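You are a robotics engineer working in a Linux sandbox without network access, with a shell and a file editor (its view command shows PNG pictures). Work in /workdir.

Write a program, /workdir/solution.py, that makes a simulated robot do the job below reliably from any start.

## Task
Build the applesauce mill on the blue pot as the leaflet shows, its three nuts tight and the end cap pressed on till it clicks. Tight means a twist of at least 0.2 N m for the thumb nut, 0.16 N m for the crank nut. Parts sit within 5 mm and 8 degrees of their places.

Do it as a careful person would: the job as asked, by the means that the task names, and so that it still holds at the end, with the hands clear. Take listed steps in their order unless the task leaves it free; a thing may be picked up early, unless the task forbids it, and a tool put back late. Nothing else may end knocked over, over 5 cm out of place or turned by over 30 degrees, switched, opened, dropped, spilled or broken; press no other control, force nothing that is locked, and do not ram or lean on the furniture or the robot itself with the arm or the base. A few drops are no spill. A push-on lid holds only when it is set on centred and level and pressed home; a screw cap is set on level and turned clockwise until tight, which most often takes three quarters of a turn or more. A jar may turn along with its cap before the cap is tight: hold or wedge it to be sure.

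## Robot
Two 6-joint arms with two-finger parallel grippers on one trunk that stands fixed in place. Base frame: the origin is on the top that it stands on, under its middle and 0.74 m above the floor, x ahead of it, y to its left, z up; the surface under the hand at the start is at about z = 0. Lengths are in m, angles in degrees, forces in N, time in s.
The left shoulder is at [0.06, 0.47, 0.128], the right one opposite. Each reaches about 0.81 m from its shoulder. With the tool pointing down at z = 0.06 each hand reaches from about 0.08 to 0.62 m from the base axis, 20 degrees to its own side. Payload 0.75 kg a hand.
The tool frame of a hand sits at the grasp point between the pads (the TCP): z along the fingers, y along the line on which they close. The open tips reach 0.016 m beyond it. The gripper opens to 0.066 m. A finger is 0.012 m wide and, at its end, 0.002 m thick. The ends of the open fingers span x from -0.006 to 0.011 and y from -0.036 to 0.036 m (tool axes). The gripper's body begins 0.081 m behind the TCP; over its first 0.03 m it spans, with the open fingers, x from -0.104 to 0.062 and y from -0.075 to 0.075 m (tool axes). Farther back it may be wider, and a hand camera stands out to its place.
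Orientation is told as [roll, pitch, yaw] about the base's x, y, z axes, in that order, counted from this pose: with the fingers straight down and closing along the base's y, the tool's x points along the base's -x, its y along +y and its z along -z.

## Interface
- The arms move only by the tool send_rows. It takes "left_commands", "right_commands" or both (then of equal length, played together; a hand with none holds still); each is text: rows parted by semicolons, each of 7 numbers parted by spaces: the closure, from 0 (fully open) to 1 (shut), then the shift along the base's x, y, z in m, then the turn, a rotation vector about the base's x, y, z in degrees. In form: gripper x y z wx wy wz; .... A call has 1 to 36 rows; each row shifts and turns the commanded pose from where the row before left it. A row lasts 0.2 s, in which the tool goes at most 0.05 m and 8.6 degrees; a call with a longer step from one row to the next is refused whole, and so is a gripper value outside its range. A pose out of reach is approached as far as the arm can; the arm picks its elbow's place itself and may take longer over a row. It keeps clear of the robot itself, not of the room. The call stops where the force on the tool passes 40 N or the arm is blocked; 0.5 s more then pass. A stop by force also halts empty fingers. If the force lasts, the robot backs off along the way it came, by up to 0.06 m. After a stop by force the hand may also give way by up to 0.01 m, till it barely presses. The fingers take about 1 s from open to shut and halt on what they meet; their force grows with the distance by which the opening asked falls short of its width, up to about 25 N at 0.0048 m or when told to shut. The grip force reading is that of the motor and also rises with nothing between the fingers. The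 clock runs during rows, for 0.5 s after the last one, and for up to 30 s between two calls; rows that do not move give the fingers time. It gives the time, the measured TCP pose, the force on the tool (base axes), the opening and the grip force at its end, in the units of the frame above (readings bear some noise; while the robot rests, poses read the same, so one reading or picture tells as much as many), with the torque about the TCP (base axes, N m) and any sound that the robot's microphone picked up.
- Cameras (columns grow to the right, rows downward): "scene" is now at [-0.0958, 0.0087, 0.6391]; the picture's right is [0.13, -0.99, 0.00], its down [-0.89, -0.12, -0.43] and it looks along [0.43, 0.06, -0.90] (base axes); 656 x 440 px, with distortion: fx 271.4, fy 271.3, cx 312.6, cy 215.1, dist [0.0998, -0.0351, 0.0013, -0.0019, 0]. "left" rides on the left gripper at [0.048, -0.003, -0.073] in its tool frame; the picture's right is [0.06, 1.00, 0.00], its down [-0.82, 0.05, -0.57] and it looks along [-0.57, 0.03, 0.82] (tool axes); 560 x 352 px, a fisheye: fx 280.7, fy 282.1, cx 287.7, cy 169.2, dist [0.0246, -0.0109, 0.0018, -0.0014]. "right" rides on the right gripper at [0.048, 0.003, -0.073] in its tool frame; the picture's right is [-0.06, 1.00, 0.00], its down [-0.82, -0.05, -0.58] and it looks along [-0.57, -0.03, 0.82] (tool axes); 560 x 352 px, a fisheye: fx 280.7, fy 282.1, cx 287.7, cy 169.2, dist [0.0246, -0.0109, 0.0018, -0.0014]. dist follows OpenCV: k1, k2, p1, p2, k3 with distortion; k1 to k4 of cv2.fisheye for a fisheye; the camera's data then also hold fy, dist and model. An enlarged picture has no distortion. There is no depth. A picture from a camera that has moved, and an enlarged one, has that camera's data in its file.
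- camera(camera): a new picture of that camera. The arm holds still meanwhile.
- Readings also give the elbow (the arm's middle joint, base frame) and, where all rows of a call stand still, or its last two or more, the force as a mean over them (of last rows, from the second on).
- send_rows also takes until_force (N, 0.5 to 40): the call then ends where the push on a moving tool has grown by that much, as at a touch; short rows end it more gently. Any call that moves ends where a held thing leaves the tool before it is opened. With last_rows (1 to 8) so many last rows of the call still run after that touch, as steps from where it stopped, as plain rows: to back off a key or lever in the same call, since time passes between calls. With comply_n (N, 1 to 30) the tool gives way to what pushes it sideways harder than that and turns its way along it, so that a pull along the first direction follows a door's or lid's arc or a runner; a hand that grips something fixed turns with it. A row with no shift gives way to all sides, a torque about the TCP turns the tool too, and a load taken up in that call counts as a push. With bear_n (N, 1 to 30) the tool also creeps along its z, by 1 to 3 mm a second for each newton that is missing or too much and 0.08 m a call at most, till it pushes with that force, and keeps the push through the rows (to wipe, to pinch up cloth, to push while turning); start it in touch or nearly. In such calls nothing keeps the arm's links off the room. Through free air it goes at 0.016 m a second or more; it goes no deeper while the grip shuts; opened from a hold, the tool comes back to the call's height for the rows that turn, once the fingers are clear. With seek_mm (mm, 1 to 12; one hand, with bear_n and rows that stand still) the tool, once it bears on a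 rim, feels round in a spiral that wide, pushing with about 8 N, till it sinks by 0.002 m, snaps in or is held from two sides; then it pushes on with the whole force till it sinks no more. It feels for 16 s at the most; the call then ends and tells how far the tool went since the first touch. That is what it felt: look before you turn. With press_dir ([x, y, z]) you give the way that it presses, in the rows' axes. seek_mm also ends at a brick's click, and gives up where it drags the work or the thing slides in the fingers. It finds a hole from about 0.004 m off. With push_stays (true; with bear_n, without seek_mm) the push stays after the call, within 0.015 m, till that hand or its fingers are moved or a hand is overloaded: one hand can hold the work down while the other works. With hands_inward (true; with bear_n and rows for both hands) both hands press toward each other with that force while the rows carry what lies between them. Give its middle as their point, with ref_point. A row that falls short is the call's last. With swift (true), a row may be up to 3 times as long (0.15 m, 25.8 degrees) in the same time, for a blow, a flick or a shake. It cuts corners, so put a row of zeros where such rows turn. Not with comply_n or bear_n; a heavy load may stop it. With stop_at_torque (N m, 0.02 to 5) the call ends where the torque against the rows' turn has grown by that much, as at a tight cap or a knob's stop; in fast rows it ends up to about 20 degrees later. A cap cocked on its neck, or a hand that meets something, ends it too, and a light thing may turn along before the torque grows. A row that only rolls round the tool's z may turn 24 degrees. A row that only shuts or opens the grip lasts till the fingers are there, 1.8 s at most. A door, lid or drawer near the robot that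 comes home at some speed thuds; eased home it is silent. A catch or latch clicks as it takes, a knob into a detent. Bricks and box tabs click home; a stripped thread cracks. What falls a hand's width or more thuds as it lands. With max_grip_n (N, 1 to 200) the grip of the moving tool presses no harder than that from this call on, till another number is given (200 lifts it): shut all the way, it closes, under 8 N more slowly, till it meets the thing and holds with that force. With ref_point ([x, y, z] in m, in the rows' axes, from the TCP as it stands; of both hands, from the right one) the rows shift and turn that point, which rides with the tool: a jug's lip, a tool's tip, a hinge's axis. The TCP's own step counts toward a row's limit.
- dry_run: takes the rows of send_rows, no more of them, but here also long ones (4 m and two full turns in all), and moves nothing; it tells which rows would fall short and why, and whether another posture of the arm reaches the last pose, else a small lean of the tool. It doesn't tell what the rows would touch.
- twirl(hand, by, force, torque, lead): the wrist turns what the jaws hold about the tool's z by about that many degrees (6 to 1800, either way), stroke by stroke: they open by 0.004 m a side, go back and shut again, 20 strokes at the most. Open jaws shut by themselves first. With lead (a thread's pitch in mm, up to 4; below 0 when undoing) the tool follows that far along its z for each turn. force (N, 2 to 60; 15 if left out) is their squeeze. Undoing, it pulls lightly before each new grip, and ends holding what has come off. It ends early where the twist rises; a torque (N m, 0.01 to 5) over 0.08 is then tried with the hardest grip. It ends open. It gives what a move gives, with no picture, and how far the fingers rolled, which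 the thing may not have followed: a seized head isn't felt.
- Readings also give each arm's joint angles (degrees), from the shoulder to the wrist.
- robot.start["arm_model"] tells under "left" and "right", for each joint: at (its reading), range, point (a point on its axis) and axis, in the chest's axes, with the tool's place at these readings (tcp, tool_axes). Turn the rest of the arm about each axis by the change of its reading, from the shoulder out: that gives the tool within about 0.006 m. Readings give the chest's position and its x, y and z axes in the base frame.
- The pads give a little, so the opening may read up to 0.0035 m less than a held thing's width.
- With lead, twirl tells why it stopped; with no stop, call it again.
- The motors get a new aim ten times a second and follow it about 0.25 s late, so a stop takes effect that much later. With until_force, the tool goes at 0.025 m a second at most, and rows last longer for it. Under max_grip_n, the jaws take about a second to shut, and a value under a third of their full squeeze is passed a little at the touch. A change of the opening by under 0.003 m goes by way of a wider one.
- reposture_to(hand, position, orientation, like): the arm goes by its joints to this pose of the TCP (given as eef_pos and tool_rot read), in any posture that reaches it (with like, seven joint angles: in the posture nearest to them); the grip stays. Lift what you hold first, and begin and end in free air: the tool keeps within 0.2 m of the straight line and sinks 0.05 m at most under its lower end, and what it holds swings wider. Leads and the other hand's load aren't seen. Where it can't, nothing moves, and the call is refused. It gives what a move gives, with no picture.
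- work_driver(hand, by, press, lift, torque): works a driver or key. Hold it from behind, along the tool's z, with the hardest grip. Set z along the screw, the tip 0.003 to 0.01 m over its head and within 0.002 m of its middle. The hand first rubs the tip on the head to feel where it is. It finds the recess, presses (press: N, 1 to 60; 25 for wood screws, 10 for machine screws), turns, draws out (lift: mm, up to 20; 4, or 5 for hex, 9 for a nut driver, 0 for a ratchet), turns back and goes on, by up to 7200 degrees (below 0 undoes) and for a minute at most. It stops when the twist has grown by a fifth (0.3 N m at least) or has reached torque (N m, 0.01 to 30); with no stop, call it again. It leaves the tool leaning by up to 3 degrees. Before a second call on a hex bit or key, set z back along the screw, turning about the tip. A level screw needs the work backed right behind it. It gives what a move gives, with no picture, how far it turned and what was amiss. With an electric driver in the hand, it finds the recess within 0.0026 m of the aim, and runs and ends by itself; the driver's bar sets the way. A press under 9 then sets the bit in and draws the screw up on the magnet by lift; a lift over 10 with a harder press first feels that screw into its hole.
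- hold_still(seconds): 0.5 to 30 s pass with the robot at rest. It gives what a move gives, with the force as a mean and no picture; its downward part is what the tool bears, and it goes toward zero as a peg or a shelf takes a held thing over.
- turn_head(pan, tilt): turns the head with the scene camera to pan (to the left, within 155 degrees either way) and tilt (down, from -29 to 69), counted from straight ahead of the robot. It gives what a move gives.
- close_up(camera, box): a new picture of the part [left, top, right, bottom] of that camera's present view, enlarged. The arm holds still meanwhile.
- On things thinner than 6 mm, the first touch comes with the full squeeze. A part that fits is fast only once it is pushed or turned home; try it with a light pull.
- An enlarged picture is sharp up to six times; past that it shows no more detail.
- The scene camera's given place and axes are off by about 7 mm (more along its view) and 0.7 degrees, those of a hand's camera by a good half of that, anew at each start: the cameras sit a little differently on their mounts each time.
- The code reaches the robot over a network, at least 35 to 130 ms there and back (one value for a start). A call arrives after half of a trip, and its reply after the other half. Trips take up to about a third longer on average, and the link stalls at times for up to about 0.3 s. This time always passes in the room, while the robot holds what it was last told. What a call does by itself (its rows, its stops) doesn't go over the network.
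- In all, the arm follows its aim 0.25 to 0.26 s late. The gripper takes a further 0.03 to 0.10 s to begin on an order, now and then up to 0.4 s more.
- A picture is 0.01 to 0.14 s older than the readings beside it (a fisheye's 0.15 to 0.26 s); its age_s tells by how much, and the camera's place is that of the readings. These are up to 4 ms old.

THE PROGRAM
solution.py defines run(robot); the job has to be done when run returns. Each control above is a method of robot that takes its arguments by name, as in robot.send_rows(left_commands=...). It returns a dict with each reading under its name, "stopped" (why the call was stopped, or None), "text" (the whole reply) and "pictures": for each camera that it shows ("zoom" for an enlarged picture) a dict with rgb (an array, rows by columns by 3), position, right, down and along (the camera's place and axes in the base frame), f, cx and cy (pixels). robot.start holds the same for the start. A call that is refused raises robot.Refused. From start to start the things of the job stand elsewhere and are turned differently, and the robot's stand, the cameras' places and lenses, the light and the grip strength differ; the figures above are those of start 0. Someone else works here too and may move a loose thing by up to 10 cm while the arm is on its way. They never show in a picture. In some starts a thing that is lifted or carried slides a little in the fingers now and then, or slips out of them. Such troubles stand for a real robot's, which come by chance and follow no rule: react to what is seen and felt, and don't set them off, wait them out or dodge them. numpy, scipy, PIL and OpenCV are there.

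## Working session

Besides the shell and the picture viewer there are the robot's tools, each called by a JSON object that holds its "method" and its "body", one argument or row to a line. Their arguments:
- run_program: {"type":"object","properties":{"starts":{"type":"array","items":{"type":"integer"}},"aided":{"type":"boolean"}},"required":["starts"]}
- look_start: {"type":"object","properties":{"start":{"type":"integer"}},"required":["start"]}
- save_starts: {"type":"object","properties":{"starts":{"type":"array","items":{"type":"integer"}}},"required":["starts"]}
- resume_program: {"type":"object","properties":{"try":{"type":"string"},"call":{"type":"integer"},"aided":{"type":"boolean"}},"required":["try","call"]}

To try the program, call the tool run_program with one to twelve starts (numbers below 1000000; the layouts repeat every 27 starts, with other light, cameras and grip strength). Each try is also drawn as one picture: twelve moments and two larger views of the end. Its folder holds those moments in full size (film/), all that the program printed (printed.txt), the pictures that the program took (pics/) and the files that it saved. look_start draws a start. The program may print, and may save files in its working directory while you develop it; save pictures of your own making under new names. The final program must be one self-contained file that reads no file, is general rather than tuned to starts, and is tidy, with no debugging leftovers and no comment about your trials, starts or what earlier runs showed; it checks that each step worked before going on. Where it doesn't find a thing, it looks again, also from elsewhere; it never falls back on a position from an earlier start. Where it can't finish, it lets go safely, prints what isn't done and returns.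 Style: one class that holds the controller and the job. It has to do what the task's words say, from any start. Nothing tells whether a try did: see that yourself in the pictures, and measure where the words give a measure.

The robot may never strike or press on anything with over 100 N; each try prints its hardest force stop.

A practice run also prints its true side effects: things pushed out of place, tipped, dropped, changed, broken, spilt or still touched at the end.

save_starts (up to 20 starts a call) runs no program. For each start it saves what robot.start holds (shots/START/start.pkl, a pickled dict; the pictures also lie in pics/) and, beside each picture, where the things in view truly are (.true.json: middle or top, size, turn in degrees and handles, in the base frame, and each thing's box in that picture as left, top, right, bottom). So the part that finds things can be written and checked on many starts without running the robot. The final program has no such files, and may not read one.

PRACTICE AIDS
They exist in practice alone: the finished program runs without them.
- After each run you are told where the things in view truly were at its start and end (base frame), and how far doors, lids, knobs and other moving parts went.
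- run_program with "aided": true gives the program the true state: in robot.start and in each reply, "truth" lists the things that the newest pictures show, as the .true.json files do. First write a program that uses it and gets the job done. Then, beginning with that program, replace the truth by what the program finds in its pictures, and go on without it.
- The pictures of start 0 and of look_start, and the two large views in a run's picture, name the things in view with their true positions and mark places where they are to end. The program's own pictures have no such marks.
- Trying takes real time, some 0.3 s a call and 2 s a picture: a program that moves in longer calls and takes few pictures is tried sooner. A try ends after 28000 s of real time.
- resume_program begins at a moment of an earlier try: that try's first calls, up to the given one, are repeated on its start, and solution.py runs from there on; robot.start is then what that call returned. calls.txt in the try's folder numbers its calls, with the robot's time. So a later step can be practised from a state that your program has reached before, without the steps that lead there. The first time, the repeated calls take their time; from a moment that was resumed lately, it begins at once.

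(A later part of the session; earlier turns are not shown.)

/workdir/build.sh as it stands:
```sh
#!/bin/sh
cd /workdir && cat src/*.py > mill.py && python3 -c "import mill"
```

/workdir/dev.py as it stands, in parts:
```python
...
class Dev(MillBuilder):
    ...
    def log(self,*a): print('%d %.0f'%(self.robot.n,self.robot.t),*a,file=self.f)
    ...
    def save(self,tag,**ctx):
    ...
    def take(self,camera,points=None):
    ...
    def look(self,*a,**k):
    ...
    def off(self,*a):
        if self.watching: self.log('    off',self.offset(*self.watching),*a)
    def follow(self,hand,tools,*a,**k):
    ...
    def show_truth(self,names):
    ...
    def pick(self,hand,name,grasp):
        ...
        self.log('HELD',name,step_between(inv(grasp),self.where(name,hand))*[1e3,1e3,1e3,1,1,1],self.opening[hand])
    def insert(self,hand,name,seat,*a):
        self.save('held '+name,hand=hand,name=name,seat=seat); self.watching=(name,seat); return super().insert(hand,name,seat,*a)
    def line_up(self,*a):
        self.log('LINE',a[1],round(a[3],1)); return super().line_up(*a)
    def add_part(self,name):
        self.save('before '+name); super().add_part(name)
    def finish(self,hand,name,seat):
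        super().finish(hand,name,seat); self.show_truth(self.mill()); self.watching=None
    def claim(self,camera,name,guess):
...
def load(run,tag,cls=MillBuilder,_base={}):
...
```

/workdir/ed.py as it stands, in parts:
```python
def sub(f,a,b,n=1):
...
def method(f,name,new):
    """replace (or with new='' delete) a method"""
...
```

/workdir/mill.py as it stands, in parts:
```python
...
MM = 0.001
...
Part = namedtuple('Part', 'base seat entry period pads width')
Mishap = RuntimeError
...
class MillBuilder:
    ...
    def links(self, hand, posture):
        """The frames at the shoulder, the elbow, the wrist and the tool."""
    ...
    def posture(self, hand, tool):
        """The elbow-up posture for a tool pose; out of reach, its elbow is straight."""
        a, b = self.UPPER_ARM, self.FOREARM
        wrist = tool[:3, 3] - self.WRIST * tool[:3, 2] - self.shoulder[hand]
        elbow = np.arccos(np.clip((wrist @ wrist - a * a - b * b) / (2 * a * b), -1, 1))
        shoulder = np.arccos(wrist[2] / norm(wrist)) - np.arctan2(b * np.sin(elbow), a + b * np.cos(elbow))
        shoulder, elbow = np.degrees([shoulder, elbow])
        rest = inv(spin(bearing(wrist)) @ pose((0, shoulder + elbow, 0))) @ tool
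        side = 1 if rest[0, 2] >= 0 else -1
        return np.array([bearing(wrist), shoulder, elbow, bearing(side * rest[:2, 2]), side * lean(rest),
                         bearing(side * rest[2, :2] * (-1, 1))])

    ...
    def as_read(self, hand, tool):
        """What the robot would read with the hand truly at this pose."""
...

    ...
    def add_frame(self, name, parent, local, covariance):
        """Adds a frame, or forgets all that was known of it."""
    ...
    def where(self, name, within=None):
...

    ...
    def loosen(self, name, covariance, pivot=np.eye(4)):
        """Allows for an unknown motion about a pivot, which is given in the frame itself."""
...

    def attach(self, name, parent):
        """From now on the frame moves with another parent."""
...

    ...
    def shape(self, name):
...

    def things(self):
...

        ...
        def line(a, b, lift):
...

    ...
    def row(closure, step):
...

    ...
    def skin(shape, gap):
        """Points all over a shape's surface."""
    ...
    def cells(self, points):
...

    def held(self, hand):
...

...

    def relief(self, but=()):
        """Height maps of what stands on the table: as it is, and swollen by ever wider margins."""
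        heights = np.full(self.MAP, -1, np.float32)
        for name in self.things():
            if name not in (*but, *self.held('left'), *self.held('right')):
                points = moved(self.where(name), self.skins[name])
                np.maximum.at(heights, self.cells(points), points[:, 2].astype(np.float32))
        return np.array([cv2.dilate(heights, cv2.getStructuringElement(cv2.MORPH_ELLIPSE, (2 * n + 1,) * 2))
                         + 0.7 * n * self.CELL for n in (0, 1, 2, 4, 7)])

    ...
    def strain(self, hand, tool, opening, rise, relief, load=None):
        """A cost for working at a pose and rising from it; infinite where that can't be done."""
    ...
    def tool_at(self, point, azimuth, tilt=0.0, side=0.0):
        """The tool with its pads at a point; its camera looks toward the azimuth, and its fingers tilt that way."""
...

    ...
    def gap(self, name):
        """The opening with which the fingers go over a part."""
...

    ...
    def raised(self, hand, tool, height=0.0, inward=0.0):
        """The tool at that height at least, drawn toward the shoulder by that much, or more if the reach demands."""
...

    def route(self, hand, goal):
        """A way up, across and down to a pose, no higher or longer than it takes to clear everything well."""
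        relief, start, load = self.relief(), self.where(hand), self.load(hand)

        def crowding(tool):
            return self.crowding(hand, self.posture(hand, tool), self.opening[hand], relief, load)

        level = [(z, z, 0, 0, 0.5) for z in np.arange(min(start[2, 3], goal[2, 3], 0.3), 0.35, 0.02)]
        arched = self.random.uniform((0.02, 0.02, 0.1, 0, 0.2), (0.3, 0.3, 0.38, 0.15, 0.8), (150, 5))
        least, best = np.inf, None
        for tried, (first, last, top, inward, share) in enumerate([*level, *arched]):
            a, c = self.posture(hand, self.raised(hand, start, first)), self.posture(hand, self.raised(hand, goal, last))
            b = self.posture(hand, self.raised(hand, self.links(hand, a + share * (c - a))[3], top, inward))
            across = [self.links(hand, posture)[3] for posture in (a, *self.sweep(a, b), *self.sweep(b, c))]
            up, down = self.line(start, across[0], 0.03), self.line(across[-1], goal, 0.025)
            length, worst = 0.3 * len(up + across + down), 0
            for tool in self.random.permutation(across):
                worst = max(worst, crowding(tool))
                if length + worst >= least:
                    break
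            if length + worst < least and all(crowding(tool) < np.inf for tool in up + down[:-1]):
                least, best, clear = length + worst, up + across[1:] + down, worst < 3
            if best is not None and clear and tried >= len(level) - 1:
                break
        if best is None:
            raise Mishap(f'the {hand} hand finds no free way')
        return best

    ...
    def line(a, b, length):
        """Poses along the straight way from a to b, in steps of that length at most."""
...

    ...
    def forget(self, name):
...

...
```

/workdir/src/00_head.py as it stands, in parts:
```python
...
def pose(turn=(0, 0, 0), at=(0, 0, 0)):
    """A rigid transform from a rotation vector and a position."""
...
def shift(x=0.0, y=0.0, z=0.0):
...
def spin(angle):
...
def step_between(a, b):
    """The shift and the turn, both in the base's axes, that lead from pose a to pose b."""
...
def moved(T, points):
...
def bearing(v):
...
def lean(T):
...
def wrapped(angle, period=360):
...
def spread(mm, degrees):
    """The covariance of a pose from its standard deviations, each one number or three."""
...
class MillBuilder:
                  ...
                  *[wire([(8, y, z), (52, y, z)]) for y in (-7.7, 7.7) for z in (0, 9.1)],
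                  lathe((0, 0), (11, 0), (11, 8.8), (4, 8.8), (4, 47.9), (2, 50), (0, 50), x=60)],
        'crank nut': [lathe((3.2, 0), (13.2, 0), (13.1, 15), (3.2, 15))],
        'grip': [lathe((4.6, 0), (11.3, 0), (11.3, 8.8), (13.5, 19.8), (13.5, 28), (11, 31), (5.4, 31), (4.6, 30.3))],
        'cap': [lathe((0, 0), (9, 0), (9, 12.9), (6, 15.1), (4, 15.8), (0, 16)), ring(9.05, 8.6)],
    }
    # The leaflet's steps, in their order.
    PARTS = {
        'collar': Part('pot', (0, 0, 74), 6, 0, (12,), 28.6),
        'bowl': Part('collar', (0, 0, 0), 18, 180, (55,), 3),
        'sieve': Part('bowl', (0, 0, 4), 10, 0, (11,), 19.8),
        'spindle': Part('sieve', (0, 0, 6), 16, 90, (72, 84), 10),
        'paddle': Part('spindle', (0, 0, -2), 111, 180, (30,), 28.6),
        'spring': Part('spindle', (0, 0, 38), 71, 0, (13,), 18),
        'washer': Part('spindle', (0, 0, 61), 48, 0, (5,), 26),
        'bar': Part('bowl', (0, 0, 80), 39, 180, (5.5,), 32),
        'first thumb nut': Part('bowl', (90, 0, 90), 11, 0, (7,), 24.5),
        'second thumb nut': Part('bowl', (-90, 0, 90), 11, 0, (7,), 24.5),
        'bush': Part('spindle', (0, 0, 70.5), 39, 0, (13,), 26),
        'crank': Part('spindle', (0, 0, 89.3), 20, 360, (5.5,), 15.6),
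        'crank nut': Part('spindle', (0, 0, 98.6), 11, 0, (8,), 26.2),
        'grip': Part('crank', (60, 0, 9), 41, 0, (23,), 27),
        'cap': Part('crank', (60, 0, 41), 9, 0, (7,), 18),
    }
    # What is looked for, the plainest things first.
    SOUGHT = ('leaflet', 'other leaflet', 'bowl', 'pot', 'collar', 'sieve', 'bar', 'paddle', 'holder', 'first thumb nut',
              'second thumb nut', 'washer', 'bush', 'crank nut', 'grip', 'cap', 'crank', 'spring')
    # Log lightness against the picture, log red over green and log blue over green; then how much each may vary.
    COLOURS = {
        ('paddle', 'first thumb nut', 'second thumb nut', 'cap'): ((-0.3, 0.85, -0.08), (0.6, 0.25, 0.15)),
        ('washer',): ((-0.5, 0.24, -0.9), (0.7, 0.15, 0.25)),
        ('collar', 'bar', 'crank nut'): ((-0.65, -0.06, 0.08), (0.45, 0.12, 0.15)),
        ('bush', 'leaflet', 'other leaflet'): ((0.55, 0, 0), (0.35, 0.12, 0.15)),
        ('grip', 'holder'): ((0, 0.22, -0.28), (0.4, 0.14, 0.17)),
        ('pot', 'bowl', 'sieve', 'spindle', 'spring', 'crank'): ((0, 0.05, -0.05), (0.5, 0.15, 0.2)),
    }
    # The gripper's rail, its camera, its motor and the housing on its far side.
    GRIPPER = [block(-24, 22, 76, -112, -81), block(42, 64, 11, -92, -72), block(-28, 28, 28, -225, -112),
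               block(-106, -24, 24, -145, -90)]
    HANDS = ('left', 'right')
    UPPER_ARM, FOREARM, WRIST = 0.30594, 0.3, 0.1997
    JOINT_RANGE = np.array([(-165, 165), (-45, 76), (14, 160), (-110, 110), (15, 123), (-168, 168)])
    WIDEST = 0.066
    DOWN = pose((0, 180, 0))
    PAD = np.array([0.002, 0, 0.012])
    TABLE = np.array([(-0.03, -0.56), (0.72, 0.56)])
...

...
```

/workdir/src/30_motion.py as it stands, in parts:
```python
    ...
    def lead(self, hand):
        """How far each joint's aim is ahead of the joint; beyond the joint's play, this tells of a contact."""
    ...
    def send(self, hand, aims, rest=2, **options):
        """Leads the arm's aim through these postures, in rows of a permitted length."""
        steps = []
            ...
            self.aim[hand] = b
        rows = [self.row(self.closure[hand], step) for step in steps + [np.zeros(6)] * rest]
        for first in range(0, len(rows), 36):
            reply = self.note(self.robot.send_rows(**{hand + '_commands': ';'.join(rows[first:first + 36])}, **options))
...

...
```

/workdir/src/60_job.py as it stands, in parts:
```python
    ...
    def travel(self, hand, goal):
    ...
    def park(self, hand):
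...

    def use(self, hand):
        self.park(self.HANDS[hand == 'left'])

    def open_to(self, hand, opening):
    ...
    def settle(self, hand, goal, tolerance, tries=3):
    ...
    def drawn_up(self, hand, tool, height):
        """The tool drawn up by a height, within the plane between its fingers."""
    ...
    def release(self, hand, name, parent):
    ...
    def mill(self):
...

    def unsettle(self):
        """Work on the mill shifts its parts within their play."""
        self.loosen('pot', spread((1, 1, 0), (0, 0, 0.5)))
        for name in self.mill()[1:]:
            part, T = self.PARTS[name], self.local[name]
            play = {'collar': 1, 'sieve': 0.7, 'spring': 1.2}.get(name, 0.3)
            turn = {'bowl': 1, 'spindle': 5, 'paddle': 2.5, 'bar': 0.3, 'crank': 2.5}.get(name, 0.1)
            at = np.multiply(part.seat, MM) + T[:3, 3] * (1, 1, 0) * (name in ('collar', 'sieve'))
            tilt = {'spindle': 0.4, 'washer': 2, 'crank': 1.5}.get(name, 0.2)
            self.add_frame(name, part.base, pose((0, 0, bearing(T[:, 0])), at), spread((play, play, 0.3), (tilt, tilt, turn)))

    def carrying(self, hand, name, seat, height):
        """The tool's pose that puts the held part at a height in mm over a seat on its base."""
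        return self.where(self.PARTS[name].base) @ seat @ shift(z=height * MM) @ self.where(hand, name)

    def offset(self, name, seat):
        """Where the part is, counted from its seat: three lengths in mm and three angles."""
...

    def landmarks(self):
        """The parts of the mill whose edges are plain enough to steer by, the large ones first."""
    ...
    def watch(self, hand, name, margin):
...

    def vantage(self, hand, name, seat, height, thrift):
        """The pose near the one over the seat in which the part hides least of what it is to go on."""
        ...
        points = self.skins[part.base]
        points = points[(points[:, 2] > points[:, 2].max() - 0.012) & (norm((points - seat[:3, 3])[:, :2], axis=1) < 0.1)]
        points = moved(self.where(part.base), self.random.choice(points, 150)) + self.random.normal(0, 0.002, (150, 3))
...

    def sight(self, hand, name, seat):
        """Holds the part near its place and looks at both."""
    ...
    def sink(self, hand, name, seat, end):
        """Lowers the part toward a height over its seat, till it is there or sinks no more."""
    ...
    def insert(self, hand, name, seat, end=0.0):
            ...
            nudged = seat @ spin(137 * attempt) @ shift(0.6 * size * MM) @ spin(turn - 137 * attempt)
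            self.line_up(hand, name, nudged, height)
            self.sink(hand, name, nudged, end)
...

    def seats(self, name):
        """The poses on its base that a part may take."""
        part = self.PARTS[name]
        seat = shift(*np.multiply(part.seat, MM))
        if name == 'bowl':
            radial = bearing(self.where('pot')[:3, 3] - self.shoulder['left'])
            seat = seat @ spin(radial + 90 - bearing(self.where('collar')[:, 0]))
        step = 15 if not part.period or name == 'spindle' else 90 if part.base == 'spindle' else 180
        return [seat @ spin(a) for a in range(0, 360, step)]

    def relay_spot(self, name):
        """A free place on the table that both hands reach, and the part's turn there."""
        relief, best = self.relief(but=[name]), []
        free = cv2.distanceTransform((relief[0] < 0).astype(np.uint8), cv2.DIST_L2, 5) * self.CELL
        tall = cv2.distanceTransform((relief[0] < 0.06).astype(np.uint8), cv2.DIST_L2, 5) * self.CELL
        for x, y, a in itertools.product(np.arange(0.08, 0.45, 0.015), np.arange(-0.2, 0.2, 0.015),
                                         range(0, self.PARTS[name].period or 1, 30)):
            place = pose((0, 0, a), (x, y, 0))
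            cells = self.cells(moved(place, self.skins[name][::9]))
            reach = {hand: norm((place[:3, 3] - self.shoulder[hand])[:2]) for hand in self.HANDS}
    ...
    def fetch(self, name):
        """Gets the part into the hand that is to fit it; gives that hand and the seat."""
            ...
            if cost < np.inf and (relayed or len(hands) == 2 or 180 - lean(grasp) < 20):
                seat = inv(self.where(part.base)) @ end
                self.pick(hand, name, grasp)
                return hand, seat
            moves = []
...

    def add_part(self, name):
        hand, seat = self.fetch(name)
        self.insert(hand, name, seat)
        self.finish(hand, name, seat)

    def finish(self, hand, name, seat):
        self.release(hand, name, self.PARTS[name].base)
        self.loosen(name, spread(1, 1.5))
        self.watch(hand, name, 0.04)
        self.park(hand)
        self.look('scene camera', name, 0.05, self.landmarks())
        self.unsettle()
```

```bash
cd /workdir
cat > /tmp/e.py <<'EOF'
from ed import *
sub('00',"Part('pot', (0, 0, 74)","Part('pot', (0, 0, 73.5)")
sub('00',"(-110, 110), (15, 123)","(-150, 150), (15, 123)")
sub('00',"    # What is looked for,","""    TORQUES = {'first thumb nut': 0.2, 'second thumb nut': 0.2, 'crank nut': 0.16}
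    # What is looked for,""")
sub('10',"""        side = 1 if rest[0, 2] >= 0 else -1
        return np.array([bearing(wrist), shoulder, elbow, bearing(side * rest[:2, 2]), side * lean(rest),
                         bearing(side * rest[2, :2] * (-1, 1))])""",
"""        return np.array([bearing(wrist), shoulder, elbow, bearing(rest[:2, 2]), lean(rest), bearing(rest[2, :2] * (-1, 1))])""")
sub('40',"""    def relief(self, but=()):
        \"\"\"Height maps of what stands on the table: as it is, and swollen by ever wider margins.\"\"\"
        heights = np.full(self.MAP, -1, np.float32)
        for name in self.things():
            if name not in (*but, *self.held('left'), *self.held('right')):
                points = moved(self.where(name), self.skins[name])
                np.maximum.at(heights, self.cells(points), points[:, 2].astype(np.float32))
""","""    def relief(self, but=(), hands=()):
        \"\"\"Height maps of what stands on the table: as it is, and swollen by ever wider margins.\"\"\"
        heights, but = np.full(self.MAP, -1, np.float32), (*but, *self.held('left'), *self.held('right'))
        points = np.vstack([moved(self.where(name), self.skins[name]) for name in self.things() if name not in but]
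                           + [moved(self.where(hand), self.skin(self.shape(hand), 0.005)) for hand in hands])
        np.maximum.at(heights, self.cells(points), points[:, 2].astype(np.float32))
""")
sub('40',"relief, start, load = self.relief(), self.where(hand), self.load(hand)","relief, start, load = self.relief(hands=[self.other(hand)]), self.where(hand), self.load(hand)")
sub('30',"""        rows = [self.row(self.closure[hand], step) for step in steps + [np.zeros(6)] * rest]
""","""        return self.play(hand, steps + [np.zeros(6)] * rest, **options)

    def roll(self, hand, angle, pace):
        \"\"\"Turns the last joint alone, clockwise as seen from the wrist. Gives the torque against that.\"\"\"
        count, axis = int(abs(angle) / pace) + 1, self.links(hand, self.aim[hand])[3][:3, 2]
        self.aim[hand] = self.aim[hand] + (0, 0, 0, 0, 0, angle)
        reply = self.play(hand, [np.r_[0, 0, 0, axis * angle / count]] * count)
        return -self.read[hand][:3, 2] @ reply[hand + '_ft_torque']

    def play(self, hand, steps, **options):
        rows = [self.row(self.closure[hand], step) for step in steps]
""")
s=open('src/60_job.py').read()
s=s.replace("""    def use(self, hand):
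        self.park(self.HANDS[hand == 'left'])
""","""    def other(self, hand):
        return self.HANDS[hand == 'left']

    def use(self, hand):
        self.park(self.other(hand))
""")
open('src/60_job.py','w').write(s)
method('60','unsettle','''
    def unsettle(self):
        """Work on the mill shifts its parts within their play."""
        self.loosen('pot', spread((1, 1, 0), (0, 0, 0.5)))
        for name in self.mill()[1:]:
            part, T = self.PARTS[name], self.local[name]
            play = {'collar': 1, 'bowl': 0.8, 'sieve': 0.7, 'spring': 1.2}.get(name, 0.3)
            turn = {'bowl': 2, 'spindle': 5, 'paddle': 2.5, 'bar': 0.3, 'crank': 2.5}.get(name, 0.1)
            tilt = {'spindle': 0.4 if 'bush' in self.mill() else 1.2, 'washer': 2, 'crank': 1.5}.get(name, 0.2)
            kept = np.array([name in ('collar', 'bowl', 'sieve')] * 2 + [name in self.TORQUES])
            rest = pose((0, 0, bearing(T[:, 0])), np.where(kept, T[:3, 3], np.multiply(part.seat, MM)))
            if name == 'spindle':
                rest[:3, :3] = T[:3, :3]
            self.add_frame(name, part.base, rest, spread((play, play, 1 if kept[2] else 0.3), (tilt, tilt, turn)))
''')
method('60','carrying','''
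    def carrying(self, hand, name, height):
        """The tool's pose that puts the held part at a height in mm over its seat."""
        return self.where('seat') @ shift(z=height * MM) @ self.where(hand, name)
''')
method('60','offset','''
    def offset(self, name):
        """Where the part is, counted from its seat: three lengths in mm and three angles."""
        return step_between(np.eye(4), self.where(name, 'seat')) / (MM, MM, MM, 1, 1, 1)
''')
s=open('src/60_job.py').read()
a=s.index("    def vantage("); b=s.index("    def seats(")
t=s[a:b].replace("name, seat, ","name, ").replace("name, seat)","name)").replace("name, nudged, ","name, ").replace("points - seat[:3, 3]","points - np.multiply(part.seat, MM)")
open('src/60_job.py','w').write(s[:a]+t+s[b:])
method('60','insert','''
    def insert(self, hand, name, height, end):
        """Lowers the held part from a height over its seat. Where it catches, it is lifted and tried a little aside."""
        seat = self.local['seat']
        for attempt in range(12):
            if attempt % 3 == 0 and height > self.PARTS[name].entry - 3:
                self.sight(hand, name)
            size = min(attempt // 2, 3)
            turn = size * (-1) ** attempt * (0.3 if name == 'bar' else 3)
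            self.local['seat'] = seat @ spin(137 * attempt) @ shift(0.6 * size * MM) @ spin(turn - 137 * attempt)
            self.line_up(hand, name, height)
            self.sink(hand, name, end)
            self.local['seat'] = seat
            self.unsettle()
            self.watch(hand, name, 0.04)
            height = self.offset(name)[2]
            if height < end + 3.5:
                return
            self.follow(hand, self.line(self.where(hand), self.carrying(hand, name, height + 8), 0.004), False, rest=1)
        raise Mishap(f'the {name} does not go onto its seat')
''')
method('60','seats','''
    def seats(self, name):
        """The poses on its base that a part may take."""
        part = self.PARTS[name]
        seat = shift(*np.multiply(part.seat, MM))
        if name == 'bowl':
            seat = seat @ spin(self.outward('pot') + 90 - self.heading('collar'))
        elif name == 'crank':
            seat = seat @ spin(90 * round((self.heading('paddle') - self.heading('spindle')) / 90))
        step = 15 if not part.period or name == 'spindle' else 90 if name == 'paddle' else 180
        return [seat @ spin(a) for a in range(0, 360, step)]

    def heading(self, name):
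        return bearing(self.where(name)[:, 0])

    def outward(self, name):
        """The bearing of a thing from the left shoulder."""
        return bearing(self.where(name)[:3, 3] - self.shoulder['left'])
''')
sub('60',"""                seat = inv(self.where(part.base)) @ end
                self.pick(hand, name, grasp)
                return hand, seat""","""                self.add_frame('seat', part.base, inv(self.where(part.base)) @ end, spread(0, 0))
                self.pick(hand, name, grasp)
                return hand""")
method('60','finish','')
method('60','add_part','''
    def add_part(self, name):
        hand, height = self.fetch(name), self.PARTS[name].entry
        if name in ('washer', 'bush'):
            # Once they are on the spindle, these parts draw it to the middle, where the bar's hole is.
            self.insert(hand, name, height, 13)
            self.attach('seat', 'bar' if name == 'bush' else 'bowl')
            seat, height = self.local['seat'], 10
            self.add_frame('seat', self.parent['seat'], pose((0, 0, bearing(seat[:, 0])), (0, 0, seat[2, 3])), spread(0, 0))
        self.insert(hand, name, height, 6 if name in self.TORQUES else 0)
        self.finish(hand, name)

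    def finish(self, hand, name):
        self.release(hand, name, self.PARTS[name].base)
        self.loosen(name, spread(1, 1.5))
        self.watch(hand, name, 0.04)
        if name not in self.TORQUES:
            self.park(hand)
            self.look('scene camera', name, 0.05, self.landmarks())
        self.unsettle()

    # ---- Turning things about their axes, with the left hand upright ----

    def grip_on_axis(self, name, pads, roll):
        """Grips a part of the mill at a height in mm, with the last joint at an angle and the arm relaxed."""
        def over(height):
            point = moved(self.where(name), (0, 0, (pads + height) * MM))
            return self.tool_at(point, self.outward(name) - roll) @ shift(self.PAD[0])

        self.open_to('left', self.gap(name) + 0.002 + 0.006 * (name == 'crank'))
        if norm(step_between(self.where('left'), over(0))[:2]) > 0.01:
            self.travel('left', self.raised('left', over(40)))
        else:
            self.roll('left', self.posture('left', self.as_read('left', over(0)))[5] - self.aim['left'][5], 23)
        if step_between(over(0), self.where('left'))[2] > 0.012:
            self.watch('left', name, 0.04)
            self.settle('left', over(18), 0.002)
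            self.settle('left', over(6), 0.002)
        self.unsettle()
        if not self.watch('left', name, 0.03)[name]:
            raise Mishap(f'the {name} is not between the fingers')
        self.settle('left', over(0), 0.001)
        self.closure['left'] = 1.0
        self.send('left', [self.posture('left', self.read['left']) + self.droop['left']], rest=1)

    def let_go(self, name, rise=0.0):
        self.open_to('left', self.gap(name) + 0.002 + 0.006 * (name == 'crank'))
        self.send('left', [], rest=1)
        if rise:
            self.follow('left', self.line(self.where('left'), self.drawn_up('left', self.where('left'), rise), 0.01))

    def revolve(self, name, heading):
        """Turns the bar with the bowl, or the crank with the spindle, to a heading."""
        handle = 'crank nut' if name == 'crank' and 'crank nut' in self.mill() else name
        for _ in range(4):
            angle = wrapped(heading - self.heading(name))
            if abs(angle) < 3:
                return
            self.use('left')
            roll = np.clip(angle / 2 + wrapped(self.outward(name) - self.heading(name) - angle / 2, 180), -160, 160)
            self.grip_on_axis(handle, self.PARTS[handle].pads[0] + 1, roll)
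            angle = roll - np.clip(roll - angle, -160, 160)
            self.roll('left', -angle, 5)
            self.let_go(handle, 0.04)
            base = self.PARTS[name].base
            self.local[base] = self.local[base] @ spin(angle)
            self.unsettle()
            self.watch('left', name, 0.04)

    def pin_hold(self):
        """How the right hand stops the crank from turning: nearly level, under the left hand, with the pin in its fork."""
        return self.tool_at((0.054, 0, 0.03), 180, 80)

    def hold_crank(self):
        relief, axis = self.relief(but=['crank']), shift(*self.where('crank')[:3, 3])
        self.revolve('crank', min(range(0, 360, 5), key=lambda heading: self.strain(
            'right', axis @ spin(heading) @ self.pin_hold(), 0.03, 0.04, relief)))
        self.use('right')
        self.open_to('right', 0.05)
        self.travel('right', shift(z=0.015) @ self.where('crank') @ self.pin_hold() @ shift(z=-0.05))
        for back in (0.025, 0):
            self.watch('right', 'crank', 0.05)
            self.settle('right', self.where('crank') @ self.pin_hold() @ shift(z=-back), 0.002)
        self.open_to('right', 0.011)
        self.send('right', [], rest=1)

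    def free_crank(self):
        self.open_to('right', 0.04)
        self.send('right', [], rest=1)
        self.follow('right', self.line(self.where('right'), self.where('right') @ shift(z=-0.06), 0.01))

    def tighten(self, name):
        """Runs a nut down in long strokes, then turns it step by step till it is tight, with a third to spare."""
        part, goal, idle, height = self.PARTS[name], 1.35 * self.TORQUES[name], [0.05], 6
        for _ in range(16):
            self.grip_on_axis(name, 9 - 0.4 * height, -150)
            height = min(height, self.local[name][2, 3] / MM - part.seat[2] + 0.5)
            turned = np.clip(360 * (height - 1), 0, 300)
            if turned:
                idle.append(self.roll('left', turned, 18))
            torque = 0
            while turned < 300 and self.opening['left'] > (part.width - 2.5) * MM:
                step = np.clip(45 * (goal - torque), 2, 12)
                turned, torque = turned + step, self.roll('left', step, 6) - np.median(idle)
                if torque > goal:
                    torque = np.mean([self.roll('left', 0, 1) for _ in range(3)]) - np.median(idle)
                if torque > goal:
                    return self.let_go(name, 0.04)
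            height = max(height - turned / 360, 0)
            self.let_go(name)
        raise Mishap(f'the {name} does not get tight')

    def build(self, names):
        for name in names:
            self.add_part(name)
            if name == 'crank nut':
                self.hold_crank()
            if name in self.TORQUES:
                self.tighten(name)
            if name == 'second thumb nut':
                self.revolve('bar', self.heading('bar') + wrapped(self.heading('pot') - self.heading('bar'), 180))
            if name == 'crank nut':
                self.free_crank()
            if name in ('crank nut', 'cap'):
                inward = self.outward('bar') + 180
                self.revolve('crank', inward + wrapped(self.heading('bar') - inward, 180))
''')
sub('dev.py',"self.offset(*self.watching)","self.offset(self.watching)",0)
sub('dev.py',"""    def insert(self,hand,name,seat,*a):
        self.save('held '+name,hand=hand,name=name,seat=seat); self.watching=(name,seat); return super().insert(hand,name,seat,*a)""",
"""    def insert(self,hand,name,*a):
        if self.watching!=name: self.save('held '+name,hand=hand,name=name)
        self.watching=name; return super().insert(hand,name,*a)
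    def roll(self,hand,angle,pace):
        t=super().roll(hand,angle,pace); self.log('  roll %.0f to %.0f T %.2f'%(angle,self.aim[hand][5],t),'lead',self.lead(hand).round(1),self.opening[hand]); return t
    def tighten(self,name):
        self.save('tighten '+name); super().tighten(name); self.watch('left',name,.04); self.log('DONE tight',name); self.show_truth(self.mill())
    def revolve(self,name,heading):
        self.save('revolve '+name); self.log('REVOLVE',name,round(self.heading(name)),round(heading)); super().revolve(name,heading)""")
sub('dev.py',"round(a[3],1)","round(a[2],1)")
sub('dev.py',"""    def finish(self,hand,name,seat):
        super().finish(hand,name,seat)""","""    def finish(self,hand,name):
        super().finish(hand,name)""")
EOF
python3 /tmp/e.py; ./build.sh; OMP_NUM_THREADS=1 python3 - <<'EOF'
from dev import *
m=load('019_start121','sighted'); m.forget('first thumb nut')
for p in ((.25,.06),(.385,.141),(.32,.068),(.22,.1),(.42,.16)):
    m.local['pot']=shift(*p); relief=m.relief(but=['crank']); axis=shift(*p,.173)
    r=[(m.strain('right',axis@spin(h)@m.pin_hold(),.03,.04,relief),h) for h in range(0,360,10)]
    print(p,[(h,round(c,1)) for c,h in r if c<np.inf],m.posture('right',axis@spin(min(r)[1])@m.pin_hold()))
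EOF
```

```text
(0.25, 0.06) [(170, np.float64(12.0)), (180, np.float64(13.2)), (210, np.float64(5.2)), (220, np.float64(5.7)), (230, np.float64(6.5)), (240, np.float64(10.6)), (260, np.float64(11.6)), (270, np.float64(7.2)), (280, np.float64(6.4)), (290, np.float64(5.9)), (300, np.float64(5.5)), (310, np.float64(5.4)), (320, np.float64(5.4)), (330, np.float64(9.0))] [ 95.29  28.19  93.15 -94.21  63.77 120.12]
(0.385, 0.141) [(190, np.float64(5.6)), (200, np.float64(4.8)), (210, np.float64(5.1)), (220, np.float64(5.9)), (230, np.float64(8.5)), (250, np.float64(12.8)), (260, np.float64(6.9)), (270, np.float64(6.0)), (280, np.float64(5.6)), (290, np.float64(5.4))] [ 81.41  51.04  54.18 -87.1   59.98 101.89]
(0.32, 0.068) [(180, np.float64(4.7)), (190, np.float64(4.7)), (200, np.float64(5.0)), (210, np.float64(5.4)), (220, np.float64(6.0)), (230, np.float64(7.7)), (260, np.float64(7.7)), (270, np.float64(6.6)), (280, np.float64(6.0)), (290, np.float64(5.6)), (300, np.float64(5.3)), (310, np.float64(5.4))] [ 90.22  53.51  49.64 -80.21  87.94 103.  ]
(0.22, 0.1) [(220, np.float64(5.8)), (230, np.float64(6.0)), (240, np.float64(7.6)), (270, np.float64(7.8)), (280, np.float64(6.6)), (290, np.float64(6.0)), (300, np.float64(5.6)), (310, np.float64(5.4)), (320, np.float64(5.4))] [  48.05   53.96   48.82   79.82   89.67 -102.92]
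(0.42, 0.16) [(200, np.float64(4.8)), (210, np.float64(5.0)), (220, np.float64(5.8)), (230, np.float64(9.9)), (250, np.float64(10.4)), (260, np.float64(6.4)), (270, np.float64(5.7)), (280, np.float64(5.5))] [ 78.11  57.11  42.96 -84.54  57.14  95.6 ]
```

```bash
cd /workdir && ls && wc -l src/*.py && cat build.sh
```

```text
__pycache__
an1.py
an2.py
armerr.py
armerr0.pkl
armerr4.pkl
armfit.py
base.py
build.sh
dev.py
ed.py
fing.py
geo.py
lg.sh
mill.py
mont.py
ov.py
par.json
pics
plot.py
roll_head.py
runs
shapes.py
shots
sm.sh
solution.py
src
start0
svs.py
t_col.py
t_gr.py
t_lf.py
t_ortho.py
t_plan.py
t_q.py
t_scan.py
t_shape.py
t_vis.py
v
vis.py
  275 src/00_head.py
  119 src/10_filter.py
  273 src/20_vision.py
   70 src/30_motion.py
  170 src/40_plan.py
  177 src/50_search.py
  375 src/60_job.py
 1459 total
#!/bin/sh
cd /workdir && cat src/*.py > mill.py && python3 -c "import mill"
```

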